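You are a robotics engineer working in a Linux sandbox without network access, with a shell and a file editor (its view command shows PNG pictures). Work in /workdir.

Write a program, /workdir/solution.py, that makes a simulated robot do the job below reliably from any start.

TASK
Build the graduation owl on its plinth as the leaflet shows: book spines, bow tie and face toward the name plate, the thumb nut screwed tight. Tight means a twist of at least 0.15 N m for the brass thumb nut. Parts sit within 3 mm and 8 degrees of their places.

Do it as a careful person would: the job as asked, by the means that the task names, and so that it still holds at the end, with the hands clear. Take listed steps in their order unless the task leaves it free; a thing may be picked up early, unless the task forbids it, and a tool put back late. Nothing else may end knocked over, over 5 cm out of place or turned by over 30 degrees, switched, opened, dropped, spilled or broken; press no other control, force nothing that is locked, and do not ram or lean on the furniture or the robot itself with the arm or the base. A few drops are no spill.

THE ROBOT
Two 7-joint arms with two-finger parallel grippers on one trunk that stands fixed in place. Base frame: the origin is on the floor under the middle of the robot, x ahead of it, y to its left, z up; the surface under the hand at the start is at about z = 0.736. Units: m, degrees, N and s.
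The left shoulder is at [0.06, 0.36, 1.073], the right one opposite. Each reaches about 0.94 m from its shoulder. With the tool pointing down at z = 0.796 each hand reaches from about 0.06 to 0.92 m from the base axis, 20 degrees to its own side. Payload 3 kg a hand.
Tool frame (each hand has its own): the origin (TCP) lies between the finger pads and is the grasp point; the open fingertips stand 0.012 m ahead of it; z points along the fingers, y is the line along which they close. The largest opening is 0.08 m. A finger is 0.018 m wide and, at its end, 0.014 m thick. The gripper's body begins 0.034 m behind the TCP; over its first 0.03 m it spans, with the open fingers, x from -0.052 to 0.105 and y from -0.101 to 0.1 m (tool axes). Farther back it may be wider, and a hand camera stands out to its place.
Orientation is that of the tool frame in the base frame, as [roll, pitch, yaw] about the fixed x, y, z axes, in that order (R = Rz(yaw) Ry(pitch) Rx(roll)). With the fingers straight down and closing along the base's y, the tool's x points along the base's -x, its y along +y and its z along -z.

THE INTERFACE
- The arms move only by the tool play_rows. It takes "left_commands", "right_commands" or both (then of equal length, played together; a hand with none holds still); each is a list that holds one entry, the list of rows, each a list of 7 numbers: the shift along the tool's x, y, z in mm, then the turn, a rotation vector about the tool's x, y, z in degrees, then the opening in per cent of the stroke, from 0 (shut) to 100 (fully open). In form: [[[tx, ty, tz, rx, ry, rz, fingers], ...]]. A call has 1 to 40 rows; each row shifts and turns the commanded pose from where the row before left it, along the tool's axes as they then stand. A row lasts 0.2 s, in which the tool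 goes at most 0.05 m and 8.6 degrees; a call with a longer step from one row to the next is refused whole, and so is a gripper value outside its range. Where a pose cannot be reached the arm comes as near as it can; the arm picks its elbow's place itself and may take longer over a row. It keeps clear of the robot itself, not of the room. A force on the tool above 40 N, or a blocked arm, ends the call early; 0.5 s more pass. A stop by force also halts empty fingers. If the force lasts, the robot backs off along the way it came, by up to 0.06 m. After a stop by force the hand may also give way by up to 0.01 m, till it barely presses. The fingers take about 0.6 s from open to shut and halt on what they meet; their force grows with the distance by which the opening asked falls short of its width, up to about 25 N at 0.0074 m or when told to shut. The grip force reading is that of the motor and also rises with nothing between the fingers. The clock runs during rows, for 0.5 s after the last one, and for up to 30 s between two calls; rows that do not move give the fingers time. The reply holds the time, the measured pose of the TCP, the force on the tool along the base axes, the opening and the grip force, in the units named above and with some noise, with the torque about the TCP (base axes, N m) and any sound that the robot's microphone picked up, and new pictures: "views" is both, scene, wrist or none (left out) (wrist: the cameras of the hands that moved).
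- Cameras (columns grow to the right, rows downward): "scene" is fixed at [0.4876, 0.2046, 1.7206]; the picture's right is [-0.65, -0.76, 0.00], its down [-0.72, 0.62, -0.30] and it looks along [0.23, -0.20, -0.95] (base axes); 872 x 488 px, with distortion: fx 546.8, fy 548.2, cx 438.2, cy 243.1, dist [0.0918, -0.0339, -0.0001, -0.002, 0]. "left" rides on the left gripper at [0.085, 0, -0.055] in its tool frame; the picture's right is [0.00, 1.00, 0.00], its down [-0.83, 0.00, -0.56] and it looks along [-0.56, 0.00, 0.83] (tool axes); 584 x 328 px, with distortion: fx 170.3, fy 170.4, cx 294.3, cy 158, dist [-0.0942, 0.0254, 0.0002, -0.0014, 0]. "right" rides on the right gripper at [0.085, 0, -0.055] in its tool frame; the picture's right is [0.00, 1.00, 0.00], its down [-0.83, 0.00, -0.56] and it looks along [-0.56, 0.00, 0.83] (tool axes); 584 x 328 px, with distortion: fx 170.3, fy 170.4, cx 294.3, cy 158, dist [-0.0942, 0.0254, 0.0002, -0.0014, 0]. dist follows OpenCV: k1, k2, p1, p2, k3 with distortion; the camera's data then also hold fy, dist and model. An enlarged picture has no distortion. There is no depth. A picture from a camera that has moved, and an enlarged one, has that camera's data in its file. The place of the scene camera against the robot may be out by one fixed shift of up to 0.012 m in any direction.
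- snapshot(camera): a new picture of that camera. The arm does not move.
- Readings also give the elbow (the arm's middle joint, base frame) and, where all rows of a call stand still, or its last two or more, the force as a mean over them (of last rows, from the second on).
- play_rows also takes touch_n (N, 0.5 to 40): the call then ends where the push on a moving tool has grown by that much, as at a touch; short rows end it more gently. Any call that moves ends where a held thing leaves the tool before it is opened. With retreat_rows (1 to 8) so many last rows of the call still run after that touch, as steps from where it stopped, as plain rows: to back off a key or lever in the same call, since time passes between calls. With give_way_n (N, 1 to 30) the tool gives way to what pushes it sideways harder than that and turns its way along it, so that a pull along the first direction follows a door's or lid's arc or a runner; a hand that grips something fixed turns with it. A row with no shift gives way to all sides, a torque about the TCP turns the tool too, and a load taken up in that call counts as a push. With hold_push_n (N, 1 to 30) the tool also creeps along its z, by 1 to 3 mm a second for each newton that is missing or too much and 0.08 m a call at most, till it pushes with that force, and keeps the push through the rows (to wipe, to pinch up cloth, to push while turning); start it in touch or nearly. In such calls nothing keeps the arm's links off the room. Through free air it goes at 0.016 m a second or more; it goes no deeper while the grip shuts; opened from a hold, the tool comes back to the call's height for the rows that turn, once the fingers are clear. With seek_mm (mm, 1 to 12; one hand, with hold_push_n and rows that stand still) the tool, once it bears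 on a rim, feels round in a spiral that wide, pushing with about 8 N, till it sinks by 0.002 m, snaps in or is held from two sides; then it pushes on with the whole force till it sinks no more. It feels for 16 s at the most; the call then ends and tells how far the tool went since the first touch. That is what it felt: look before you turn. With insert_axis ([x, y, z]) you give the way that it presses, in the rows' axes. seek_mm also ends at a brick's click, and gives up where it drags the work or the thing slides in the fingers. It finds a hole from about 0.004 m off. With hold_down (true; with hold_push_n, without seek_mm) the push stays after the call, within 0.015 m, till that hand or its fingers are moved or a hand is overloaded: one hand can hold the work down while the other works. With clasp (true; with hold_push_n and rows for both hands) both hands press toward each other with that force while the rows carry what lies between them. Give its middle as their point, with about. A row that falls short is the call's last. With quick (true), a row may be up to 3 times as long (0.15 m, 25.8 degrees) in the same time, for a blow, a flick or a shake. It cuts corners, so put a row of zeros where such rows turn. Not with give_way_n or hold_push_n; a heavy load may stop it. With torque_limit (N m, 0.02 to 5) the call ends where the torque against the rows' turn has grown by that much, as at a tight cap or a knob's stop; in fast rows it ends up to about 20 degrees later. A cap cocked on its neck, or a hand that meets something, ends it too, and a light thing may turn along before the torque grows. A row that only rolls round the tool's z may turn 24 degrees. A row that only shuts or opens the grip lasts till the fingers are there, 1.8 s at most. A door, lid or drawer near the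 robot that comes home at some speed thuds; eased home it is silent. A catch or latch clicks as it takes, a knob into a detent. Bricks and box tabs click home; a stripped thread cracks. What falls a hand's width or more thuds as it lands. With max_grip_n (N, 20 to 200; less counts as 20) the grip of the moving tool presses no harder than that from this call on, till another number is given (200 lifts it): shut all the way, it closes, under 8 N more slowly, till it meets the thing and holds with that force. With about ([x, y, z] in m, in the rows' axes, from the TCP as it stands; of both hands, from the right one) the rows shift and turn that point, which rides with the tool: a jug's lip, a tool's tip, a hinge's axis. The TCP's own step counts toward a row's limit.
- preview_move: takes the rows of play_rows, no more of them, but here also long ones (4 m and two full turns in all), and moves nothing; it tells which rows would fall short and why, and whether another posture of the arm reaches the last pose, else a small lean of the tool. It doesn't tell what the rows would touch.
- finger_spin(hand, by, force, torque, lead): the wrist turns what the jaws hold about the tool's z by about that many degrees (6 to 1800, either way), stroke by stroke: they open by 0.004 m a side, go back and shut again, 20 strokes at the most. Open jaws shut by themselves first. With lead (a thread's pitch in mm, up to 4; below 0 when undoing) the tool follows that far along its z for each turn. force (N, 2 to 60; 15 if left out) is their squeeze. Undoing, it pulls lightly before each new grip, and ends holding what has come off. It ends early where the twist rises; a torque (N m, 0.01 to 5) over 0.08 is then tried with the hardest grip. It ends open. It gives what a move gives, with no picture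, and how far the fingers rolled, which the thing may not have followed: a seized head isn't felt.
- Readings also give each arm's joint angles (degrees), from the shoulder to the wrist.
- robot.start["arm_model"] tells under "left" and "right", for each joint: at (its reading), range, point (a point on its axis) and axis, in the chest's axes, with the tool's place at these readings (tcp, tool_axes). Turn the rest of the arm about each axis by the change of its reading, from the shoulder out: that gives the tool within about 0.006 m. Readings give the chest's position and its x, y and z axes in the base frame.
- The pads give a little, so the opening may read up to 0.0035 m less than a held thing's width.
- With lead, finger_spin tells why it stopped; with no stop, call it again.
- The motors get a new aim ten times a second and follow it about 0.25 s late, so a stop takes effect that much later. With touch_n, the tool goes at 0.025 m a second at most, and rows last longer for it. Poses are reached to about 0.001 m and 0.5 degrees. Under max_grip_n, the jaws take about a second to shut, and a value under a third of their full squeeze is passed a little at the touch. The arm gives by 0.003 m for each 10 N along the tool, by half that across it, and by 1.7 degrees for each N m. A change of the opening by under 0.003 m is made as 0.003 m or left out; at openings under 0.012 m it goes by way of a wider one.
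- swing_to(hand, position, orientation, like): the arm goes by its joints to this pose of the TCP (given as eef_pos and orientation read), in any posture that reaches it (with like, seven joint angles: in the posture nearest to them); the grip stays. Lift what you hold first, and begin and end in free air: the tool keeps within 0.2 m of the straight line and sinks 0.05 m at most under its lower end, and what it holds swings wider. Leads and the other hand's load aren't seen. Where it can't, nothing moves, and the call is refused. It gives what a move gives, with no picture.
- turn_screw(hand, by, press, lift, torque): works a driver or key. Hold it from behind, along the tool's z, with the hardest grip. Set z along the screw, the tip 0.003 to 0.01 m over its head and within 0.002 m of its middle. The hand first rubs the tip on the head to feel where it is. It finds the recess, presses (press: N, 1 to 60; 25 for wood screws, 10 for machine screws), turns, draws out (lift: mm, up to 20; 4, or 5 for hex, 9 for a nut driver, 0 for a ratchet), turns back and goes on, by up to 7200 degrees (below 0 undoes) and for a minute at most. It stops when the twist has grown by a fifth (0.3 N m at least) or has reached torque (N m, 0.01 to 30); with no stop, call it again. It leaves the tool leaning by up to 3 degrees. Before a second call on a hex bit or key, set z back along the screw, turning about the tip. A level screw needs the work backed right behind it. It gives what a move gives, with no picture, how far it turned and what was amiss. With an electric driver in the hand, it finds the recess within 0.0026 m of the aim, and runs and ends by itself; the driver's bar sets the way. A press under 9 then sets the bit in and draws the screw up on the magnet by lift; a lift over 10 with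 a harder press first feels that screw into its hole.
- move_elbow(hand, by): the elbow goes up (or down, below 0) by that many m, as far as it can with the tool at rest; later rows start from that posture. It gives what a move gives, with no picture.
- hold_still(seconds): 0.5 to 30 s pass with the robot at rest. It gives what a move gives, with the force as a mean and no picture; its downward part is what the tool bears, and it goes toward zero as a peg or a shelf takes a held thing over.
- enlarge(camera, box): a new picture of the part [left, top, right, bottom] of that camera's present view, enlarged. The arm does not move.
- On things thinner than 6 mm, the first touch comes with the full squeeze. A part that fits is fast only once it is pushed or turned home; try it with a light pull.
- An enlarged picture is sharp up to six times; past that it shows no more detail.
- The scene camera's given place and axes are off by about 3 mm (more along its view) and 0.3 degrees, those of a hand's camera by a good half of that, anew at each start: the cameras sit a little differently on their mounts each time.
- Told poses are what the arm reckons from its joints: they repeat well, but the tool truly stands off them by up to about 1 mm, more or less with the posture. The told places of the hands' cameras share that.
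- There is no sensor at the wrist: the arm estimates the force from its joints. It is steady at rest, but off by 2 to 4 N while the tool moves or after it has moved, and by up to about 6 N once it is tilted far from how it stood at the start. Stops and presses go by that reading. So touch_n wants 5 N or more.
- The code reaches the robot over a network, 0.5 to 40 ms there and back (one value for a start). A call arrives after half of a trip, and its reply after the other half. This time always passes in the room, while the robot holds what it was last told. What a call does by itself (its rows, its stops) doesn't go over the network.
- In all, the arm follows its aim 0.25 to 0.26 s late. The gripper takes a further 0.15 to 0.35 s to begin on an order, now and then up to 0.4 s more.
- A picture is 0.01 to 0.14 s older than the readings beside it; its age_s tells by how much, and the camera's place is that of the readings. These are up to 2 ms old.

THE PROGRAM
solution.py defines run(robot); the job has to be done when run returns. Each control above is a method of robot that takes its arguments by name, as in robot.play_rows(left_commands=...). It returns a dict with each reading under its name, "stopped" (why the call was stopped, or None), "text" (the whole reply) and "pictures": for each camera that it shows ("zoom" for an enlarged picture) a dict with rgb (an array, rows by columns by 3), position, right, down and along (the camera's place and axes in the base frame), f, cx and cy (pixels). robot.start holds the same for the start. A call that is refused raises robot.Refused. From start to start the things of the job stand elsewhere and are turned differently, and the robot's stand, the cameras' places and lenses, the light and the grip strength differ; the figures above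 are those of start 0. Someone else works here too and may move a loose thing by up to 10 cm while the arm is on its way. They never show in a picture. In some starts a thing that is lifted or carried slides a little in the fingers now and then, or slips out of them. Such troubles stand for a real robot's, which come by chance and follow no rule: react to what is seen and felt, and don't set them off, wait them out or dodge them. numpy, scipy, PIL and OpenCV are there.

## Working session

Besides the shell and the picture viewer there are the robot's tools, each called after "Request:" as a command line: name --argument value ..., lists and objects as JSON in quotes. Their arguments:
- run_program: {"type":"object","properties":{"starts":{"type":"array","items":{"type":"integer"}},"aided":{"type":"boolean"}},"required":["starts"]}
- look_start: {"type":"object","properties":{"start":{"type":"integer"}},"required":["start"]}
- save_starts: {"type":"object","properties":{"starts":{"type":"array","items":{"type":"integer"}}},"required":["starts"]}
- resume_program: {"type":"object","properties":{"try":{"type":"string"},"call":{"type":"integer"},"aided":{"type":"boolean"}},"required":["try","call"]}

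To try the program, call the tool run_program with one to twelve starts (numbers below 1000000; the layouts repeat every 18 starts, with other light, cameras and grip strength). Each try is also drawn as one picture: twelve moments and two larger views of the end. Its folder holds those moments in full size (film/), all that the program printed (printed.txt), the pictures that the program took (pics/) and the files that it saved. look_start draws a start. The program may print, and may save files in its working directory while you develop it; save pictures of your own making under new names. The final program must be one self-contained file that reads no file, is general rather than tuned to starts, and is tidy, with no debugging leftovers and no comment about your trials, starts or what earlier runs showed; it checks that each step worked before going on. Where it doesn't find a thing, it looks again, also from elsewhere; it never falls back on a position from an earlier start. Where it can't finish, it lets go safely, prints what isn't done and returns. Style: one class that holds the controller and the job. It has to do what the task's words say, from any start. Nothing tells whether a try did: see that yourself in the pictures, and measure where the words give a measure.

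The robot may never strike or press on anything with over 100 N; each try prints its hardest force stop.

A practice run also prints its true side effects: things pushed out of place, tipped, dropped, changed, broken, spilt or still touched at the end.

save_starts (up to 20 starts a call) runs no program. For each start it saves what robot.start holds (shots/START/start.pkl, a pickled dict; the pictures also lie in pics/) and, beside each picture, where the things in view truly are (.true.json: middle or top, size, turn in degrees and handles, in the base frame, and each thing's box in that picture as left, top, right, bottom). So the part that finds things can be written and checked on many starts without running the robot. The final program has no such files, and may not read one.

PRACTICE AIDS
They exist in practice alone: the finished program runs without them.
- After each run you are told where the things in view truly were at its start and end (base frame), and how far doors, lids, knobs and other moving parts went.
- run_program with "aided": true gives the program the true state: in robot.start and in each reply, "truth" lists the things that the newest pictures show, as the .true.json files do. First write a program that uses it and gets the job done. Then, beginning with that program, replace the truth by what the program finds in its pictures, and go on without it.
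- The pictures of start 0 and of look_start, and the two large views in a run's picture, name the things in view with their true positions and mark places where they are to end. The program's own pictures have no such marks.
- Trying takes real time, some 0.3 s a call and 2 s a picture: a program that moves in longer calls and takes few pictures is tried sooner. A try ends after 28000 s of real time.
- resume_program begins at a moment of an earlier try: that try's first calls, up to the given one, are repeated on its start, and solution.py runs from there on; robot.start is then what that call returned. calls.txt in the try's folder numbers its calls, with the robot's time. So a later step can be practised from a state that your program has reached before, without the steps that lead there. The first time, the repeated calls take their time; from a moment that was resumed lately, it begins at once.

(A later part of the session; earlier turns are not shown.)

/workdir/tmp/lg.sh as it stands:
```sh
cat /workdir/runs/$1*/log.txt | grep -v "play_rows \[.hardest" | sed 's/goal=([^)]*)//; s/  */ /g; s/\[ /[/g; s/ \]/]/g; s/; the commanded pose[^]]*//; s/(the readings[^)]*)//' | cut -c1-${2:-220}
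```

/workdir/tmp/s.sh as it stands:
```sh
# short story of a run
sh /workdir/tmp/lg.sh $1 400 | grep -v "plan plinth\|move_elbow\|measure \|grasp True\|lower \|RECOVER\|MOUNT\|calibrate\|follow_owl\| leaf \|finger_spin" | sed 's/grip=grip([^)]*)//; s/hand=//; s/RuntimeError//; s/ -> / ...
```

```bash
cd /workdir && sh tmp/s.sh 032_start39 190 | awk '$1<760' | grep -v "SURVEY"
```

```text
 50 30 identify 11s z0.7464 wall0.55 doubt ['wing'] missing [] #1 q1.43
 55 54 examine red book #2 q1.70 (565.4,145.5,745.0 y162.5 t0.0) err[-0.6 -0.5 -1.0 y1 T0]
 60 69 examine wing #3 q1.40 (538.8,-153.0,744.8 y30.5 t0.0) err[-0.0 0.5 -0.9 y1 T0]
 60 69 BRING_IN_REACH done [23]
 60 69 ADD red book
 60 69 plan red book cost=11.30 left  last=False 1s
 73 93 plan red book cost=11.30 left  last=False 0s
 73 93 PUT_DOWN (575.0,172.5,745.6 y0.0 t0.0)
 79 106 plan red book cost=4.30 left  last=True 0s
 91 120 plan red book cost=0.26 left  last=True 0s
 103 137 grasp False #14 q1.89 moved [7.1 0.2 5.8 0.3 12.9 0.5] (794.4,73.0,906.3 y-138.0 t13.2) err[-1.2 -1.8 -6.9 y-0 T4] op55.5
 118 152 grasp False #18 q1.88 moved [-5.6 -0.1 -5.1 -0.5 -10. -0.5] (797.7,74.6,922.7 y-137.5 t10.0) err[-0.4 -0.3 0.6 y1 T9] op55.5
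 126 159 grasp False #20 q1.40 moved [5.3 -0.1 5.3 0.2 10.2 0.2] (831.8,73.2,954.9 y-138.5 t10.2) err[-1.1 -0.9 -7.2 y1 T1] op55.5
 131 166 grasp False #22 q1.78 moved [-5.8 -0. -4.7 -0.3 -10.1 -0.4] (797.5,75.1,923.1 y-137.5 t10.1) err[-0.6 -0.9 -0.0 y1 T9] op55.5
 139 172 grasp False #24 q1.27 moved [5.8 -0.2 4.4 0.2 10.1 0.2] (825.8,55.3,955.1 y-138.0 t10.3) err[-1.1 -1.8 -7.0 y-0 T1] op55.5
 145 180 !! play_rows ["stopped in row 1 (left hand): the force on the tool changed by as much as was asked] 
 145 180 follow FAILED left (772.2,51.6,928.9 y-137.3 t135.0) aim (771.7,51.6,785.4 y-138.0 t135.1) [47.5, 48.1, -23.8, 79.2, -35.5, 48.1, 98.1] [0.2, -1.0, 2.9]
 146 182 !! play_rows ["stopped in row 1 (left hand): the force on the tool changed by as much as was asked] 
 146 182 follow FAILED left (772.5,51.4,924.7 y-137.8 t135.0) aim (771.7,51.6,785.4 y-138.0 t135.1) [47.5, 48.7, -23.8, 78.7, -35.4, 48.4, 97.9] [0.1, -0.6, 3.4]
 147 183 !! play_rows ['heard: thud'] 
 149 184 ADD green book
 149 184 plan green book cost=1.28 left  last=True 0s
 159 199 plan green book cost=0.60 left  last=True 0s
 160 204 INJECT DROP green book (801.1,154.6,940.7 y-123.9 t14.5)
 161 206 !! play_rows ['heard: thud'] 
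 163 209 RAISED ('the green book has slipped out of the hand') ['mount:1780', 'insert:1690', 'sight:1492', 'travel:1187', 'reach:1112', 'follow:1108']
 206 233 identify 2s z0.7465 wall0.59 doubt [] missing [] #31 q1.38
 206 233 ADD green book
 206 233 plan green book cost=15.52 left  last=False 1s
 219 256 plan green book cost=9.51 left  last=False 0s
 219 256 PUT_DOWN (660.0,315.0,746.5 y30.0 t0.0)
 219 256 UNWIND left
 227 270 plan green book cost=2.27 left  last=True 0s
 237 284 plan green book cost=0.25 left  last=True 0s
 253 309 ADD blue book
 253 309 plan blue book cost=7.54 left  last=False 0s
 263 327 plan blue book cost=7.54 left  last=False 0s
 263 327 PUT_DOWN (582.5,295.0,745.6 y30.0 t0.0)
 264 334 INJECT DROP blue book (582.7,295.1,760.3 y29.8 t0.2)
 267 338 RAISED ('the blue book has slipped out of the hand') ['put_down:1679', 'hover:1661', 'travel:1187', 'reach:1112', 'follow:1108']
 285 347 UNWIND left
 312 363 identify 2s z0.7456 wall0.59 doubt [] missing [] #47 q1.37
 312 363 ADD blue book
 312 363 plan blue book cost=0.53 left  last=True 0s
 325 386 plan blue book cost=0.50 left  last=True 0s
 332 396 grasp False #52 q1.85 moved [-2.4 -0.6 0.6 0.1 -3.5 -0.3] (710.7,74.2,970.0 y-137.0 t3.8) err[0.1 -0.4 1.0 y0 T4] op51.7
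 341 412 ADD body
 341 412 plan body cost=2.71 left  last=True 0s
 352 432 plan body cost=1.67 left  last=True 0s
 353 436 !! play_rows ['stopped in row 18 (left hand): the held thing left the tool] 
 353 436 RAISED ('the body has slipped out of the hand') ['mount:1780', 'insert:1690', 'sight:1492', 'travel:1187', 'reach:1112', 'follow:1108']
 396 459 identify 4s z0.7456 wall0.59 doubt [] missing [] #59 q1.36
 396 459 ADD body
 396 459 plan body cost=inf 0s
 396 459 FISH_OUT body
 396 459 plan body cost=31.88 left  last=True 0s
 409 488 SET_ASIDE
 413 501 RAISED ('the body is not to be seen') ['add:1861', 'bring:1830']
 455 523 identify 4s z0.7456 wall0.59 doubt [] missing [] #63 q1.39
 455 523 ADD body
 455 523 plan body cost=15.59 left  last=False 0s
 468 551 plan body cost=9.66 left  last=False 0s
 468 551 PUT_DOWN (740.0,205.0,745.6 y-60.0 t0.0)
 476 565 plan body cost=2.60 left  last=True 0s
 479 569 plan body cost=4.83 left  last=True 1s
 489 583 plan body cost=2.92 left  last=True 0s
 505 604 plan wing cost=11.18 right  last=False 1s
 505 604 plan wing cost=45.16 right  last=False 1s
 505 604 plan second wing cost=inf 0s
 505 604 plan second wing cost=inf 0s
 505 604 BRING_IN_REACH done [131, 130, 133, 131, 129, 134, 134, 133, 129, 132, 135]
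 505 604 ADD wing
 505 604 plan wing cost=11.18 right  last=False 1s
 516 647 plan wing cost=11.29 right  last=False 0s
 516 647 PUT_DOWN (617.1,-67.2,760.0 y101.7 t0.0)
 517 650 INJECT DROP wing (568.3,-108.0,797.8 y55.6 t3.4)
 519 653 !! play_rows ['heard: thud, thud, thud'] 
 520 654 RAISED ('the wing has slipped out of the hand') ['put_down:1678', 'insert:1690', 'sight:1492', 'travel:1187', 'reach:1112', 'follow:1108']
 566 681 identify 13s z0.7456 wall0.59 doubt [] missing ['wing', 'second wing'] #80 q1.37
 609 718 identify 10s z0.7456 wall0.59 doubt [] missing ['second wing'] #81 q1.33
 609 718 ADD wing
 609 718 plan wing cost=inf 0s
 609 718 FISH_OUT wing
 609 718 plan wing cost=10.43 right  last=True 0s
 620 750 SET_ASIDE
 626 760 RAISED ('the wing is not to be seen') ['add:1861', 'bring:1830']
 671 789 identify 8s z0.7456 wall0.59 doubt [] missing ['second wing'] #85 q1.35
 671 789 ADD wing
 671 789 plan wing cost=0.66 left  last=True 0s
 682 817 plan wing cost=0.68 left  last=True 0s
 696 833 BRING_IN_REACH done [0]
 696 833 ADD second wing
 696 833 RAISED ('the second wing is not to be seen') ['add:1861', 'bring:1830']
 738 857 identify 6s z0.7456 wall0.59 doubt [] missing ['second wing'] #94 q1.33
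```

```bash
cd /workdir && sh tmp/s.sh 032_start40 190 | awk '$1<900' | grep -v "SURVEY"; sh tmp/s.sh 032_start45 190 | awk '$1<830' | grep -v "SURVEY"
```

```text
 50 28 identify 12s z0.7353 wall0.55 doubt ['head'] missing [] #1 q1.28
 53 48 UNWIND left
 57 55 examine red book #2 q1.52 (604.6,213.7,732.9 y-106.8 t0.0) err[-0.4 -1.3 -1.1 y0 T0]
 61 61 examine head #3 q1.20 (815.7,152.6,732.9 y1.6 t0.0) err[-1.2 -0.6 -1.1 y-0 T0]
 61 61 BRING_IN_REACH done [21]
 61 61 ADD red book
 61 61 plan red book cost=4.08 left  last=True 0s
 71 80 plan red book cost=2.37 left  last=True 0s
 87 103 ADD green book
 87 103 plan green book cost=8.72 left  last=False 1s
 97 120 grasp False #14 q1.73 moved [0.8 -1. -0.1 0.5 -0.4 0.7] (698.2,326.3,754.0 y123.9 t1.1) err[-0.7 0.4 -0.0 y-0 T1] op53.0
 97 120 plan green book cost=8.73 left  last=False 0s
 97 120 PUT_DOWN (632.5,300.0,733.5 y-150.0 t0.0)
 98 122 INJECT DROP green book (677.9,321.7,751.7 y143.7 t3.5)
 101 126 RAISED ('the green book has slipped out of the hand') ['put_down:1679', 'hover:1661', 'travel:1187', 'reach:1112', 'follow:1108']
 144 149 identify 1s z0.7335 wall0.60 doubt [] missing [] #15 q1.13
 144 149 ADD green book
 144 149 plan green book cost=9.14 left  last=False 0s
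 155 169 plan green book cost=9.73 left  last=False 0s
 155 169 PUT_DOWN (600.0,202.5,733.5 y150.0 t0.0)
 161 177 plan green book cost=2.73 left  last=True 0s
 171 194 plan green book cost=0.00 left  last=True 0s
 187 218 ADD blue book
 187 218 plan blue book cost=4.59 left  last=True 0s
 197 231 plan blue book cost=0.00 left  last=True 0s
 213 253 ADD body
 213 253 plan body cost=3.39 left  last=True 1s
 223 270 plan body cost=2.65 left  last=True 0s
 240 299 plan wing cost=14.79 right  last=True 1s
 240 299 plan wing cost=3.42 left  last=True 0s
 240 299 plan second wing cost=13.57 left  last=True 1s
 240 299 plan second wing cost=10.82 left  last=False 1s
 240 299 BRING_IN_REACH done [17]
 240 299 ADD wing
 240 299 plan wing cost=3.42 left  last=True 0s
 251 322 plan wing cost=1.18 left  last=True 0s
 265 338 BRING_IN_REACH done [14]
 265 338 ADD second wing
 265 338 plan second wing cost=13.84 left  last=True 1s
 276 360 plan second wing cost=19.41 left  last=False 0s
 276 360 PUT_DOWN (622.8,-141.3,747.7 y-106.0 t0.0)
 289 377 plan second wing cost=3.31 right  last=True 0s
 300 397 plan second wing cost=0.87 right  last=True 0s
 314 413 SHIFT_TO plinth ..
 325 458 grasp False #69 q1.26 moved [-0. -2.1 -0. 0.6 0.1 -0.] (760.3,41.0,752.9 y-80.9 t0.5) err[-1.2 -0.0 -0.6 y0 T0] op9.7
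 325 458 PUT_DOWN (590.0,305.0,733.3 y-75.0 t0.0)
 331 468 BRING_IN_REACH done [260, 149, 49, 149, 141, 48, 42, 43, 48, 43, 47]
 331 468 ADD collar
 331 468 plan collar cost=10.86 right  last=False 0s
 342 489 plan collar cost=7.23 right  last=False 0s
 342 489 PUT_DOWN (678.1,27.9,733.3 y-60.0 t0.0)
 343 496 INJECT DROP collar (744.3,7.3,803.1 y17.6 t51.3)
 346 500 RAISED ('the collar has slipped out of the hand') ['put_down:1679', 'hover:1661', 'travel:1187', 'reach:1112', 'follow:1108']
 390 527 identify 2s z0.7333 wall0.60 doubt [] missing [] #74 q0.89
 390 527 ADD collar
 390 527 plan collar cost=9.46 left  last=True 1s
 401 548 plan collar cost=9.11 left  last=True 0s
 417 566 ADD head
 417 566 plan head cost=2.62 left  last=True 0s
 423 574 plan head cost=4.68 left  last=True 0s
 433 591 plan head cost=4.42 left  last=True 0s
 440 598 grasp False #89 q0.93 moved [0.4 1.1 1. -1.4 6.2 1.4] (634.4,230.9,960.2 y-75.6 t6.6) err[-1.0 -1.4 -2.3 y-4 T4] op53.8
 446 606 !! play_rows ["stopped in row 1 (left hand): the force on the tool changed by as much as was asked] 
 446 606 follow FAILED left (595.7,308.8,930.9 y33.3 t154.4) aim (595.8,309.0,895.8 y34.0 t154.1) [-40.5, 28.9, 46.6, 109.7, -7.4, 72.2, -137.3] [-0.8, -4.3, 1.2]
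 447 607 !! play_rows ["stopped in row 1 (left hand): the force on the tool changed by as much as was asked] 
 447 607 follow FAILED left (596.3,308.9,929.4 y33.3 t154.4) aim (595.8,309.0,895.8 y34.0 t154.1) [-40.0, 29.2, 46.3, 109.3, -7.9, 72.5, -137.1] [-0.2, -2.8, 0.1]
 450 610 ADD mortarboard
 450 610 plan mortarboard cost=11.19 right  last=False 0s
 463 632 plan mortarboard cost=9.01 right  last=False 0s
 463 632 PUT_DOWN (660.0,17.5,733.3 y60.0 t0.0)
 465 636 grasp False #96 q1.16 moved [3.1 -0.3 2.9 0.3 3.4 -0.] (659.1,15.5,743.6 y60.2 t3.6) err[-1.7 -1.0 0.5 y0 T3] op55.4
 471 643 plan mortarboard cost=2.00 left  last=True 0s
 482 661 grasp False #100 q1.43 moved [-0.4 -1.1 -0.8 0.3 0.1 0.2] (661.4,17.5,753.9 y60.1 t0.4) err[-0.6 0.6 0.9 y0 T0] op54.6
 482 661 plan mortarboard cost=0.00 left  last=True 0s
 482 661 UNWIND left
 500 686 BRING_IN_REACH done [18]
 500 686 ADD tassel
 500 686 plan tassel cost=8.82 left  last=True 1s
 510 701 plan tassel cost=2.00 left  last=True 0s
 526 718 ADD nut
 526 718 plan nut cost=9.24 left  last=False 1s
 536 733 plan nut cost=7.92 left  last=False 0s
 536 733 PUT_DOWN (737.5,77.5,733.3 y0.0 t0.0)
 543 742 plan nut cost=0.02 left  last=True 0s
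 553 758 grasp False #120 q1.66 moved [-0.1 -0.8 -1.2 0.2 -0.9 -0.] (737.1,77.1,754.2 y-13.6 t0.9) err[-1.0 0.2 0.6 y5 T0] op22.6
 553 758 plan nut cost=0.00 left  last=True 0s
 554 760 INJECT DROP nut (737.1,77.5,778.8 y-13.6 t0.9)
 557 764 RAISED ('the nut has slipped out of the hand') ['mount:1778', 'screw_on:1708', 'sight:1492', 'travel:1187', 'reach:1112', 'follow:1108']
 575 774 UNWIND left
 602 790 identify 5s z0.7333 wall0.60 doubt ['nut'] missing [] #121 q0.80
 606 805 examine nut #122 q1.25 (635.0,83.2,737.2 y8.7 t0.7) err[-1.9 0.3 3.6 y-6 T180]
 606 805 ADD nut
 606 805 plan nut cost=0.00 left  last=True 0s
 617 823 plan nut cost=0.00 left  last=True 0s
 624 830 grasp False #127 q1.10 moved [-1.8 -0.4 4.2 0.2 1.8 -0.] (622.9,356.0,945.9 y-72.9 t1.9) err[0.1 -1.2 2.4 y7 T179] op22.2
 626 833 grasp False #128 q0.94 moved [0.9 -0.8 -0.5 -0.4 1. 0.2] (591.2,306.6,939.7 y-72.5 t0.9) err[-0.7 -0.5 3.1 y-7 T177] op22.2
 628 835 grasp False #129 q0.85 moved [-0.6 1. 0.5 0.5 -0.7 -0.3] (593.4,306.2,933.5 y-72.2 t1.3) err[0.4 -0.6 1.9 y-7 T176] op22.2
 632 838 !! play_rows ["stopped in row 2 (left hand): the force on the tool changed by as much as was asked] 
 632 838 follow FAILED left (591.6,308.8,952.4 y122.7 t177.3) aim (591.2,309.0,947.2 y122.8 t177.2) [-12.4, 6.4, 17.6, 130.4, 0.3, 41.8, -52.5] [-1.0, -1.5, 0.1]
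 632 838 TIGHTEN left
 680 1255 RAISED ('the nut does not come down the thread') ['tighten:1718', 'spin_down:1738']
 722 1276 identify 7s z0.7333 wall0.60 doubt ['plinth'] missing ['nut'] #131 q0.73
 727 1296 examine plinth None 
 769 1321 identify 10s z0.7333 wall0.60 doubt ['plinth'] missing ['nut'] #132 q0.66
 773 1341 examine plinth #133 q1.05 (580.2,295.2,733.3 y-104.9 t0.0) err[-0.3 1.3 -0.2 y0 T0]
 773 1341 ADD nut
 773 1341 RAISED ('the nut is not to be seen') ['add:1861', 'bring:1830']
 814 1365 identify 7s z0.7333 wall0.60 doubt ['plinth'] missing ['nut'] #134 q0.75
 819 1384 examine plinth #135 q0.92 (579.8,292.5,733.3 y-104.8 t0.0) err[-0.6 -1.4 -0.2 y0 T0]
 863 1412 identify 6s z0.7333 wall0.60 doubt [] missing ['nut'] #136 q0.68
 863 1412 ADD nut
 863 1412 RAISED ('the nut is not to be seen') ['add:1861', 'bring:1830']
 50 32 identify 11s z0.7353 wall0.55 doubt [] missing [] #1 q1.25
 55 53 examine red book #2 q1.55 (554.3,433.1,736.7 y11.8 t0.0) err[0.3 0.1 -1.3 y-0 T0]
 55 53 BRING_IN_REACH done [37, 30, 31, 35, 26, 31, 33, 28, 23, 24, 22]
 55 53 ADD red book
 55 53 plan red book cost=11.38 left  last=False 1s
 65 92 plan red book cost=11.29 left  last=False 1s
 65 92 PUT_DOWN (590.0,397.5,738.2 y150.0 t0.0)
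 66 97 INJECT DROP red book (581.3,391.0,754.7 y113.3 t0.2)
 69 101 RAISED ('the red book has slipped out of the hand') ['put_down:1679', 'hover:1661', 'travel:1187', 'reach:1112', 'follow:1108']
 116 130 identify 2s z0.7382 wall0.77 doubt [] missing [] #6 q1.17
 116 130 ADD red book
 116 130 plan red book cost=inf 0s
 116 130 CLEAR_WAY red book
 116 130 plan red book cost=inf 0s
 116 130 BRING_IN_REACH done [120, 120, 120, 120, 120, 120, 120, 120, 120, 120, 120]
 116 130 plan red book cost=inf 0s
 116 130 FISH_OUT red book
 116 130 plan red book cost=5.71 left  last=True 0s
 122 146 RAISED ('the red book is not where it was') ['fish_out:1908', 'pick:1640', 'approach:1628', 'measure:1433']
 164 170 identify 2s z0.7382 wall0.77 doubt [] missing [] #9 q1.14
 164 170 ADD red book
 164 170 plan red book cost=inf 0s
 164 170 CLEAR_WAY red book
 164 170 plan red book cost=inf 0s
 164 170 BRING_IN_REACH done [120, 120, 120, 120, 120, 120, 120, 120, 120, 120, 120]
 164 170 plan red book cost=inf 0s
 164 170 FISH_OUT red book
 164 170 plan red book cost=5.64 left  last=True 0s
 175 195 grasp False #12 q1.66 moved [1.9 0.8 1.2 2.6 -0. -6.8] (549.0,471.9,758.4 y120.9 t2.1) err[-0.8 0.1 0.4 y-0 T1] op55.3
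 175 195 SET_ASIDE
 179 206 RAISED ('the red book is not to be seen') ['add:1861', 'bring:1830']
 221 228 identify 2s z0.7382 wall0.77 doubt [] missing [] #13 q1.13
 221 228 ADD red book
 221 228 plan red book cost=inf 0s
 221 228 CLEAR_WAY red book
 221 228 plan red book cost=inf 0s
 221 228 BRING_IN_REACH done [120, 120, 120, 120, 120, 120, 120, 120, 120, 120, 120]
 221 228 plan red book cost=inf 0s
 221 228 FISH_OUT red book
 221 228 plan red book cost=0.70 left  last=True 0s
 234 254 SET_ASIDE
 238 263 RAISED ('the red book is not to be seen') ['add:1861', 'bring:1830']
 282 288 identify 2s z0.7382 wall0.77 doubt [] missing [] #17 q1.13
 282 288 ADD red book
 282 288 plan red book cost=12.88 left  last=False 1s
 293 310 plan red book cost=12.84 left  last=False 0s
 293 310 PUT_DOWN (547.5,485.0,738.2 y-90.0 t0.0)
 295 316 grasp False #21 q1.54 moved [-2. 0.1 6.1 0.1 0.5 0.1] (546.9,485.5,747.0 y-89.7 t0.7) err[0.9 0.4 -0.0 y0 T1] op55.3
 301 323 plan red book cost=3.19 left  last=True 0s
 311 336 plan red book cost=1.21 left  last=True 0s
 327 360 ADD green book
 327 360 plan green book cost=11.15 left  last=False 1s
 337 374 plan green book cost=10.17 left  last=False 1s
 337 374 PUT_DOWN (547.5,485.0,738.1 y-90.0 t0.0)
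 343 385 plan green book cost=3.13 left  last=True 1s
 353 400 plan green book cost=1.11 left  last=True 0s
 369 423 ADD blue book
 369 423 plan blue book cost=8.31 left  last=False 1s
 379 437 plan blue book cost=8.31 left  last=False 0s
 379 437 PUT_DOWN (590.0,285.0,738.1 y-60.0 t0.0)
 385 446 plan blue book cost=1.31 left  last=True 0s
 395 459 plan blue book cost=4.05 left  last=True 0s
 399 466 INJECT DROP blue book (826.8,151.0,962.8 y-136.0 t0.2)
 402 470 RAISED ('the blue book has slipped out of the hand') ['mount:1780', 'insert:1690', 'sight:1492', 'travel:1187', 'reach:1112', 'follow:1108']
 445 497 identify 2s z0.7381 wall0.77 doubt [] missing [] #50 q1.03
 445 497 ADD blue book
 445 497 plan blue book cost=inf 0s
 445 497 CLEAR_WAY blue book
 445 497 plan blue book cost=inf 0s
 445 497 BRING_IN_REACH done [120, 120, 120, 120, 120, 120, 120, 120, 120, 120, 120]
 445 497 plan blue book cost=inf 0s
 445 497 FISH_OUT blue book
 445 497 plan blue book cost=inf 0s
 445 497 SHIFT_TO plinth ..
 456 524 grasp False #53 q1.40 moved [0.3 1.2 0.2 -0.1 0.3 -0.] (801.5,178.5,758.4 y-135.6 t0.3) err[0.7 0.6 -0.1 y0 T0] op9.8
 456 524 PUT_DOWN (665.0,255.0,738.1 y0.0 t0.0)
 462 535 plan blue book cost=inf 0s
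 462 535 FISH_OUT blue book
 462 535 plan blue book cost=7.02 left  last=True 0s
 470 551 RAISED ('the fingers did not close on the blue book as they should') ['fish_out:1908', 'pick:1645']
 488 564 UNWIND left
 515 581 identify 1s z0.7381 wall0.77 doubt [] missing [] #57 q1.11
 515 581 ADD blue book
 515 581 plan blue book cost=14.97 left  last=False 2s
 528 607 plan blue book cost=13.75 left  last=False 1s
 528 607 PUT_DOWN (577.5,405.0,738.1 y150.0 t0.0)
 533 618 !! play_rows ["stopped in row 3 (left hand): the force on the tool changed by as much as was asked] 
 533 618 follow FAILED left (578.2,404.3,756.6 y151.1 t144.8) aim (578.0,404.4,756.0 y151.1 t144.8) [-0.7, 41.7, 1.4, 106.0, -20.6, 64.9, -14.6] [1.2, -0.2, 1.5]
 535 622 plan blue book cost=4.44 left  last=True 1s
 545 636 grasp FAIL #64 q0.24 moved [0. 0. 0. -0. 0. -0.] (576.7,405.0,758.4 y149.5 t0.1) err[-1.3 1.0 0.4 y-180 T180] op51.2
 545 636 RAISED ('the blue book has turned in the hand') ['add:1861', 'bring:1837', 'pick:1651', 'check_grasp:1473']
 546 638 SET_ASIDE
 593 676 identify 2s z0.7381 wall0.77 doubt [] missing [] #65 q1.10
 593 676 ADD blue book
 593 676 plan blue book cost=11.39 left  last=True 1s
 604 698 plan blue book cost=3.66 left  last=True 0s
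 605 701 !! play_rows ['stopped in row 9 (left hand): the held thing left the tool] 
 605 701 RAISED ('the blue book has slipped out of the hand') ['mount:1780', 'insert:1690', 'sight:1492', 'travel:1187', 'reach:1112', 'follow:1108']
 648 724 identify 8s z0.7381 wall0.77 doubt ['tassel'] missing ['blue book'] #69 q1.10
 652 742 examine tassel None 
 701 768 identify 9s z0.7381 wall0.77 doubt [] missing ['blue book', 'tassel'] #70 q1.14
 701 768 ADD blue book
 701 768 RAISED ('the blue book is not to be seen') ['add:1861', 'bring:1830']
 742 798 identify 8s z0.7381 wall0.77 doubt ['tassel'] missing ['blue book'] #71 q1.10
 746 815 examine tassel None 
 797 843 identify 8s z0.7381 wall0.77 doubt ['tassel'] missing ['blue book'] #72 q1.15
 802 864 examine tassel None 
 802 864 ADD blue book
 802 864 RAISED ('the blue book is not to be seen') ['add:1861', 'bring:1830']
```

```bash
cd /workdir; wc -l src/*.py; cat src/a_geom.py src/b_view.py
```

```text
   333 src/a_geom.py
    80 src/b_view.py
   180 src/c_see.py
   157 src/d_find.py
   277 src/e_plan.py
   981 src/f_job.py
  2008 total
"""Builds the graduation owl on its plinth.

Every thing is a union of painted convex solids. The hand cameras find the things by
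their colours and measure them by their edges; a planner picks grips, with regrips where
they are needed; each part is measured in the hand, set down and checked in its place.
Poses are 4 x 4 matrices in metres; shapes are written in millimetres, angles in degrees.
"""
import itertools
from collections import Counter
from contextlib import suppress
from functools import lru_cache
from types import SimpleNamespace as Record

import cv2
import numpy as np
from numpy.linalg import inv, norm
from scipy import ndimage
from scipy.spatial import ConvexHull
from scipy.spatial.transform import Rotation

MM = 1e-3
X, Y, Z = np.eye(3)
HANDS = ("left", "right")
POST, SLOT = 197, 17  # height of the post; a wing's slot from the body's middle
TAB, BRIDGE = -15.5, 43.6  # a wing's tab from its plate; height of the underside of its bridge

# Hue and its spread, least and most saturation, least and most brightness (the table's is 1).
COLOURS = {
    "red": (1, 9, 0.28, 1, 0.1, 9), "green": (136, 18, 0.16, 0.8, 0.1, 9),
    "blue": (213, 8, 0.28, 0.9, 0.1, 9), "pages": (40, 14, 0.12, 0.33, 0.15, 9),
    "indigo": (233, 10, 0.21, 0.6, 0.08, 9), "belly": (229, 14, 0.1, 0.24, 0.4, 9),
    "orange": (31, 7, 0.5, 0.9, 0.2, 9), "eye": (27, 16, 0.1, 0.5, 0.05, 9),
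    "tan": (26, 6, 0.24, 0.55, 0.2, 9), "white": (40, 999, 0, 0.13, 0.6, 9),
    "black": (0, 999, 0, 0.22, 0.14, 0.7), "brass": (40, 8, 0.5, 1, 0.08, 9),
    "yellow": (43, 10, 0.48, 1, 0.2, 9), "brown": (20, 8, 0.17, 0.58, 0.12, 0.95),
    "plate": (41, 7, 0.35, 0.9, 0.12, 9), "wood": (31, 6, 0.28, 0.66, 0.3, 9),
    "pad": (0, 999, 0, 0.3, 0, 0.45), "steel": (0, 999, 0, 0.15, 0.45, 9),
    "table": (0, 999, 0, 0.1, 0.5, 9), "hole": (0, 1, 9, 9, 9, 9), "any": (0, 1, 9, 9, 9, 9),
}
PAINT = {name: number for number, name in enumerate(COLOURS)}
PALETTE = np.array(list(COLOURS.values()), np.float32)
GLARE = PALETTE * np.float32([1, 1.4, 0.5, 1, 0.5, 1.6])  # the same, allowing for sheen and shade close up
GLARE[PAINT["black"], 4:] = 0, 9  # black may be pitch dark, or shine as brightly as the table


# ---------------------------------------------------------------- poses

def shift(x=0.0, y=0.0, z=0.0):
    pose = np.eye(4)
    pose[:3, 3] = x, y, z
    return pose


def at(x=0.0, y=0.0, z=0.0):
    """A shift in millimetres."""
    return shift(x * MM, y * MM, z * MM)


def turn(axis, degrees=1.0):
    pose = np.eye(4)
    pose[:3, :3] = cv2.Rodrigues(np.radians(degrees) * np.asarray(axis, float))[0]
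    return pose


def rotvec(pose):
    return Rotation.from_matrix(pose[..., :3, :3]).as_rotvec(degrees=True)


def gap(a, b):
    """Distance and angle between two poses."""
    cosine = ((a[..., :3, :3] * b[..., :3, :3]).sum((-1, -2)) - 1) / 2
    return (norm(a[..., :3, 3] - b[..., :3, 3], axis=-1),
            np.degrees(np.arccos(np.clip(cosine, -1, 1))))


def near(a, b, distance, degrees):
    way, angle = gap(a, b)
    return (way < distance) & (angle < degrees)


def blend(a, b, share):
    pose = a @ turn(rotvec(inv(a) @ b), share)
    pose[:3, 3] += share * (b[:3, 3] - a[:3, 3])
    return pose


def placed(pose, points):
    return points @ np.swapaxes(pose[..., :3, :3], -1, -2) + pose[..., None, :3, 3]


def unit(vectors):
    return vectors / np.sqrt(dot(vectors, vectors) + 1e-24)[..., None]


def dot(a, b):
    return np.einsum("...i,...i", a, b)


def cross(a, b, ahead=np.array([1, 2, 0])):
    return (a * b.take(ahead, -1) - a.take(ahead, -1) * b).take(ahead, -1)


def level(pose):
    """The nearest upright pose."""
    return shift(*pose[:3, 3]) @ turn(Z, np.degrees(np.arctan2(pose[1, 0], pose[0, 0])))


# ---------------------------------------------------------------- shapes

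def box(x, y, z):
    """Corners of a box; each side is a half width or a (low, high) pair."""
    return np.array(list(itertools.product(*[s if np.ndim(s) else (-s, s) for s in (x, y, z)])), float)


def lathe(profile, sides=24):
    """Points of a solid of revolution about z, from (radius, height) pairs."""
    angles = np.arange(sides) * 2 * np.pi / sides
    return np.array([(r * np.cos(a), r * np.sin(a), z) for r, z in profile for a in angles])


def solid(paint, points, pitch=1.5):
    """A convex solid: its planes, points all over its skin and, every pitch (0: none), a point on
    its edges with the edge's direction and the normals of the faces that meet there."""
    points = np.asarray(points, float) * MM
    hull = ConvexHull(points)
    faces, rim = hull.equations, []
    for face, (corners, neighbours) in enumerate(zip(hull.simplices, hull.neighbors)):
        for k, other in enumerate(neighbours):
            if pitch and other > face and faces[face, :3] @ faces[other, :3] < 0.9999:
                a, b = points[np.delete(corners, k)]
                count = int(round(norm(b - a) / (pitch * MM)))
                rim += [(a + (b - a) * (i + 0.5) / count, unit(b - a), faces[face, :3], faces[other, :3])
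                        for i in range(count)]
    skin, spacing = [], np.clip(np.ptp(points, axis=0).max() / 25, 2.5 * MM, 7 * MM)
    for corners in points[hull.simplices]:
        count = int(norm(corners - np.roll(corners, 1, 0), axis=1).max() / spacing) + 1
        i, j = np.tril_indices(count + 1)
        skin.append(np.c_[count - i, i - j, j] @ corners / count)
    planes = faces[np.unique(faces.round(5) + 0.0, axis=0, return_index=True)[1]]
    return Record(paint=PAINT[paint], corners=points[hull.vertices], planes=planes,
                  rim=np.reshape(rim, (-1, 4, 3)), skin=np.vstack(skin), volume=hull.volume)


def shape(*solids):
    corners = np.vstack([s.corners for s in solids])
    middle = (corners.min(0) + corners.max(0)) / 2
    return Record(solids=solids, corners=corners[ConvexHull(corners).vertices], middle=middle,
                  radius=norm(corners - middle, axis=1).max(),
                  planes=np.vstack([s.planes for s in solids]).astype(np.float32),
                  ends=np.cumsum([0] + [len(s.planes) for s in solids]),
                  rim=np.vstack([s.rim for s in solids]), skin=np.vstack([s.skin for s in solids]))


def bore(height):
    """The square hole for the post, drawn as a plug."""
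    return solid("hole", box(5.33, 5.33, (-0.05, height + 0.05)), 0.7)


def book_shape(paint, x, y):
    return shape(solid(paint, box(x, y, (14, 16))), solid(paint, box(x, y, (0, 2)), 4),
                 solid(paint, box(x, (-y, 2.7 - y), (2, 14))),
                 solid("pages", box(x - 1.5, (2.7 - y, y - 1.5), (2, 14)), 0), bore(16))


def body_shape():
    profile = [(20.5, 0), (24.9, 7), (26.8, 16), (27.5, 26), (26.3, 40), (23.1, 52)]
    radii, heights = np.transpose(profile)
    x, z = (lathe([(1, 0), (0.7, 0), (0.35, 0)], 16)[:, :2] * (18.8, 21.6) + (0, 26)).T
    belly = np.c_[x, -np.sqrt((np.interp(z, heights, radii) + 0.7) ** 2 - x ** 2), z]
    return shape(solid("indigo", lathe(profile, 32), 2), solid("belly", belly, 4), bore(52),
                 *[solid("orange", box(4.5, (-27, -18), (0, 5)) + 8.5 * side * X, 0) for side in (1, -1)],
                 *[solid("hole", box(1.8, 5.3, (50, 52.05)) + SLOT * side * X, 0.7) for side in (1, -1)])


def head_shape():
    profile = [(19, 0), (25.2, 6), (27.4, 14), (27.5, 24), (26, 33), (20.1, 40)]
    eye = lathe([(11.5, -21), (11.5, -28.3)], 16)[:, [0, 2, 1]] + 22 * Z
    return shape(solid("indigo", lathe(profile, 32), 2), bore(40),
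                 *[solid("eye", placed(turn(Z, 24 * side), eye), 3) for side in (1, -1)],
                 solid("orange", [(-4, -26, 15), (4, -26, 15), (0, -26, 8), (0, -34, 12)], 0))


def wing_shape():
    half = np.array([(2.1, 0.2), (11.9, 10.4), (17.9, 29.4), (13.5, 44.6), (10.5, 46.5)])
    outline = np.vstack([half, half * (-1, 1)])
    bevel = (outline - (0, 23)) * (0.953, 0.964) + (0, 23)
    plate = [(side * x, y, z) for side in (1, -1) for x, edge in ((2.6, outline), (3.4, bevel)) for y, z in edge]
    tab = np.vstack([box(1.5, 5, (32.6, BRIDGE)), box(0.9, 4.4, (29.5, 29.5))]) + TAB * X
    return shape(solid("tan", plate, 1), solid("tan", box((TAB - 1.5, -3.4), 5, (BRIDGE, 46.3)), 0.7),
                 solid("tan", tab, 0.7))


def collar_shape():
    loop = np.vstack([box((2.9, 2.9), (-27.5, -23.7), (3.9, 8.1)), box((14, 14), (-27.5, -23.7), (0, 12))])
    return shape(solid("red", box(2.9, (-28.4, -13.3), (3.4, 8.6))), bore(12),
                 solid("white", lathe([(13.6, 0), (13.6, 12)], 32)),
                 *[solid("red", loop * (side, 1, 1)) for side in (1, -1)])


def board_shape():
    return shape(solid("black", box(27.9, 27.9, (12, 16))), solid("black", lathe([(18.5, 0), (18.5, 12)]), 3),
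                 bore(16))


def tassel_shape():
    return shape(solid("brass", lathe([(10.4, 0), (10.4, 6)]), 1),
                 solid("any", lathe([(3.5, -0.05), (3.5, 6.05)], 16), 1),
                 solid("yellow", lathe([(2, 10), (2, 43)], 12)[:, [2, 1, 0]] + 3 * Z),
                 solid("yellow", lathe([(3, -5), (5.1, 3), (1.5, 5.5)], 12) + 46.5 * X, 3),
                 solid("yellow", lathe([(5.1, -26), (5.5, -9), (3, -5)], 12) + 46.5 * X, 3))


def plinth_shape():
    return shape(solid("brown", box(54.7, 42.1, (0, 14)), 3), solid("plate", box(30, (-43, -42), (1.5, 12)), 0),
                 solid("any", box(5, 5, (14, 176)), 3),
                 solid("any", np.vstack([box(5, 5, (176, 176)), box(2.8, 2.8, (180, 180))]), 1),
                 solid("brass", lathe([(2.95, 180), (2.95, 195.6), (2, POST)], 16), 0.7))


def stand_shape():
    towers = [np.array((SLOT * side, -30, 0)) for side in (1, -1)]
    return shape(solid("wood", box(37.3, 64.6, (0, 8.5)), 3), solid("wood", box(22.5, (-41.8, -18.2), (8.5, 40)), 3),
                 solid("wood", lathe([(8.9, 8.5), (8.9, 46)], 16) + (-20, 35, 0), 3),
                 *[solid("wood", box(5.95, 9.4, (40, 58)) + tower, 1) for tower in towers],
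                 *[solid("any", box(2.9, 6.3, (57, 58.05)) + tower, 1) for tower in towers])


def leaflet_shape():
    return shape(solid("any", np.vstack([box(210, (0, 2), (0, 0)), box(210, (143, 145), (262, 262))]), 0))


@lru_cache(None)
def hand_shape(opening):
    """The gripper with its camera in the tool's axes, for an opening in millimetres."""
    y = opening / 2
    pad = box(9.5, (y, y + 14.5), (-6.5, 12))
    finger = np.vstack([box(10.5, (y + 8, y + 16), (-6, -6)), box(10.5, (y + 12, y + 26), (-34, -22))])
    pieces = [piece * (1, side, 1) for piece in (pad, finger) for side in (1, -1)] + [
        np.vstack([box(18, 102, (-34, -34)), box(29, 106, (-111, -100))]), box((-52, -28), 17, (-82, -46)),
        [(x, s, -z) for x, z in ((75, 63), (96, 51.5), (111, 70), (91, 83)) for s in (-14, 14)],
        np.vstack([box((25, 25), 6, (-104, -91)), box((80, 80), 6, (-82, -71))]),
        lathe([(46, -111), (50, -160), (50, -265)], 12), box(22, (-95, -40), (-150, -112))]
    return shape(*[solid("any", piece, 0) for piece in pieces])


@lru_cache(None)
def fingers_shape(opening):
    """As much of the gripper as its own camera sees."""
    return shape(*hand_shape(opening).solids[:5])


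def pad_shape(opening):
    """The faces of the two fingertips that the hand's camera sees, by which it is calibrated."""
    y = opening / 2
    form = shape(*[solid(paint, box((0, 9.8), (y + a, y + b), (-6.4, 9.1)) * (1, side, 1), 0.5)
                   for side in (1, -1) for paint, a, b in (("pad", 0, 9.3), ("steel", 9.3, 14.2))])
    x, across, z = form.rim[:, 0].T / MM
    form.rim = form.rim[(x > 9.7) & (abs(across) > y + 2) & (z > -5)]
    return form


def matter(form):
    """The solids of a shape that are no holes, the largest first."""
    return sorted((piece for piece in form.solids if piece.paint < PAINT["hole"]), key=lambda piece: -piece.volume)


def centre_of(form):
    return np.average([piece.corners.mean(0) for piece in matter(form)], 0, [piece.volume for piece in matter(form)])


def toppled(form, ups):
    """Which way is up, in a shape's axes, once it has fallen over from each of some attitudes."""
    corners = form.corners - centre_of(form)
    for _ in range(200):
        foot = corners[(ups @ corners.T).argmin(1)]
        ups = unit(ups + 0.03 * unit(foot - ups * dot(foot, ups)[:, None]))
    return ups


def resting_poses(form):
    """The ways in which a shape can lie on a table at height zero, the upright one first."""
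    centre, faces = centre_of(form), ConvexHull(form.corners).equations
    height = -(faces @ np.r_[centre, 1])
    feet = centre + faces[:, :3] * height[:, None]
    stable = (feet @ faces[:, :3].T + faces[:, 3]).max(1) < 1e-6
    downs = [-Z]
    for down in faces[stable][np.argsort(height[stable]), :3]:
        if max(np.dot(downs, down)) < 0.9:
            downs.append(down)
    poses = [turn(unit(cross(down, -Z) + 1e-6 * Y), np.degrees(np.arccos(-down[2]))) for down in downs]
    return [shift(z=-placed(pose, form.corners)[:, 2].min()) @ pose for pose in poses]


def cast(things, origin, rays):
    """Casts rays at (shape, pose) pairs: how far each gets, in its own length, and the paint
    (-1: nothing) and the normal that it meets."""
    reach = np.full(len(rays), np.inf)
    paint, normal = np.full(len(rays), -1), np.zeros((len(rays), 3))
    for form, pose in things:
        start, ways = (origin - pose[:3, 3]) @ pose[:3, :3], rays @ pose[:3, :3]
        along = unit(ways) @ (form.middle - start)
        close = np.flatnonzero(norm(form.middle - start) ** 2 - along ** 2 < form.radius ** 2)
        if not len(close):
            continue
        slope = form.planes[:, :3] @ ways[close].T.astype(np.float32) + np.float32(1e-12)
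        meet = -(form.planes @ np.r_[start, 1]).astype(np.float32)[:, None] / slope
        enter, leave = np.where(slope < 0, meet, 0), np.where(slope < 0, np.inf, meet)
        for piece, a, b in zip(form.solids, form.ends, form.ends[1:]):
            first = enter[a:b].max(0)
            hit = np.flatnonzero((first > 0) & (first < leave[a:b].min(0)) & (first < reach[close]))
            reach[close[hit]], paint[close[hit]] = first[hit], piece.paint
            normal[close[hit]] = piece.planes[enter[a:b, hit].argmax(0), :3] @ pose[:3, :3].T
    return reach, paint, normal


SHAPES = {
    "leaflet": leaflet_shape(), "plinth": plinth_shape(), "stand": stand_shape(),
    "red book": book_shape("red", 42, 27.9), "green book": book_shape("green", 38, 26.9),
    "blue book": book_shape("blue", 34, 25.9), "body": body_shape(), "head": head_shape(),
    "mortarboard": board_shape(), "tassel": tassel_shape(),
    "nut": shape(solid("brass", lathe([(12.45, 0), (12.45, 10.9), (8.95, 14.9)]), 1)),
    "collar": collar_shape(), "wing": wing_shape(),
}
SHAPES["second wing"] = SHAPES["wing"]
FIXTURES = ("leaflet", "plinth", "stand")
RESTS = {name: [np.eye(4)] if name in FIXTURES else resting_poses(form) for name, form in SHAPES.items()}
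LOOK_ALIKE = {"plinth": 180, "red book": 180, "green book": 180, "blue book": 180, "body": 180, "head": 90}
SYMMETRY = {"mortarboard": 90, "nut": 15}
PEG = at(-20, 35, 46)  # the tassel's place on the stand

CELL = 2.5 * MM
GRID = np.dstack(np.mgrid[0.35:1.15:CELL, -0.65:0.8:CELL])
FAINT, FOUND, SURE = 0.55, 0.75, 1.05  # grades of a fit


# ---------------------------------------------------------------- pictures

def lens(picture, rays):
    """Pixels of a camera's whole, distorted picture for rays in the camera's axes."""
    x, y = rays[..., 0] / rays[..., 2], rays[..., 1] / rays[..., 2]
    k1, k2, p1, p2, k3 = picture.get("dist", np.zeros(5))
    r2 = x * x + y * y
    radial = 1 + r2 * (k1 + r2 * (k2 + r2 * k3))
    x, y = (x * radial + 2 * p1 * x * y + p2 * (r2 + 2 * x * x),
            y * radial + 2 * p2 * x * y + p1 * (r2 + 2 * y * y))
    return np.stack([picture["f"] * x + picture["cx"], picture.get("fy", picture["f"]) * y + picture["cy"]], -1)


def sample(image, pixels):
    """Values of an image at an array of pixel positions; zero outside of it."""
    grid = pixels.reshape(-1, pixels.shape[-2], 2).astype(np.float32)
    return cv2.remap(image, grid, None, cv2.INTER_LINEAR).reshape(pixels.shape[:-1] + image.shape[2:])


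def unclipped(rgb):
    """Gives back some of their red to warm colours that are overexposed."""
    red, green, blue = np.moveaxis(np.float32(rgb), -1, 0)
    clipped = (red > max(215, 0.93 * np.percentile(red, 99.9))) & (green > 1.07 * blue)
    return np.dstack([np.maximum(red, clipped * (green + 0.85 * (green - blue))), green, blue])


def panorama(whole, tiles=()):
    """A camera's whole picture without distortion, sharpened by enlarged tiles of it."""
    f = 360 if tiles else 170
    size, centre = (int(3.9 * f), int(1.75 * f)), np.array([1.95, 0.98]) * f
    v, u = np.mgrid[:size[1], :size[0]].astype(np.float32)
    rays = np.stack([u - centre[0], v - centre[1], np.full_like(u, f)], -1).astype(np.float32)
    plain = unclipped(sample(whole["rgb"], lens(whole, rays)))
    total, weight = plain * 1e-3, np.full(u.shape, 1e-3, np.float32)
    for tile in tiles:
        scale = f / tile["f"]
        warp = np.c_[np.eye(2) * scale, centre - scale * np.array([tile["cx"], tile["cy"]])]
        rgb = cv2.warpAffine(unclipped(tile["rgb"]), warp, size, borderMode=cv2.BORDER_REPLICATE)
        share = cv2.warpAffine(np.outer(*map(np.bartlett, tile["rgb"].shape[:2])).astype(np.float32), warp, size)
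        fair = (share[::4, ::4] > 0) & (rgb[::4, ::4].max(-1) < 245)
        if fair.any():
            gain = np.median((plain[::4, ::4][fair] + 1) / (rgb[::4, ::4][fair] + np.float32(1)), axis=0)
            total += rgb * (share[..., None] * gain)
            weight += share
    return dict(whole, rgb=total / weight[..., None], f=f, cx=centre[0], cy=centre[1])


def make_view(picture, offset=0.0, screens=(), tint=None, palette=PALETTE):
    """A picture without distortion, scaled so that the grey of the table is 1. offset corrects the
    camera's place, screens are (shape, pose) pairs in front of it, tint is its usual colour cast."""
    rgb = np.asarray(picture["rgb"], np.float32)
    some = cv2.blur(rgb, (3, 3))[::4, ::4].reshape(-1, 3) + 1
    chroma = np.log(some[:, ::2] / some[:, 1:2])
    usable = (some.min(1) > 45) & (some.max(1) < 250)
    windows = (0.25, 0.15, 0.1, 0.06, 0.06) if tint is None else (0.08, 0.06)
    tint, grey = np.array([-0.03, 0.03]) if tint is None else tint, 190
    for window in windows:
        plain = usable & (norm(chroma - tint, axis=1) < window)
        if plain.mean() > 0.03:
            tint, grey = np.median(chroma[plain], axis=0), np.median(some[plain, 1])
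    white = np.float32(grey * np.exp([tint[0], 0, tint[1]]))
    return Record(rgb=rgb / white, tint=tint, position=np.add(picture["position"], offset), f=picture["f"],
                  axes=np.array([picture[k] for k in ("right", "down", "along")]),
                  centre=np.array([picture["cx"], picture["cy"]]), size=np.array(rgb.shape[1::-1]),
                  screens=list(screens), palette=palette, maps={})


def project(view, points):
    local = (points - view.position) @ view.axes.T
    return local[..., :2] / np.maximum(local[..., 2:], 1e-3) * view.f + view.centre


def rays_at(view, pixels):
    return np.c_[(pixels - view.centre) / view.f, np.ones(len(pixels))] @ view.axes


def within(view, pixels, margin=1):
    return ((pixels > margin) & (pixels < view.size - 1 - margin)).all(-1)
```

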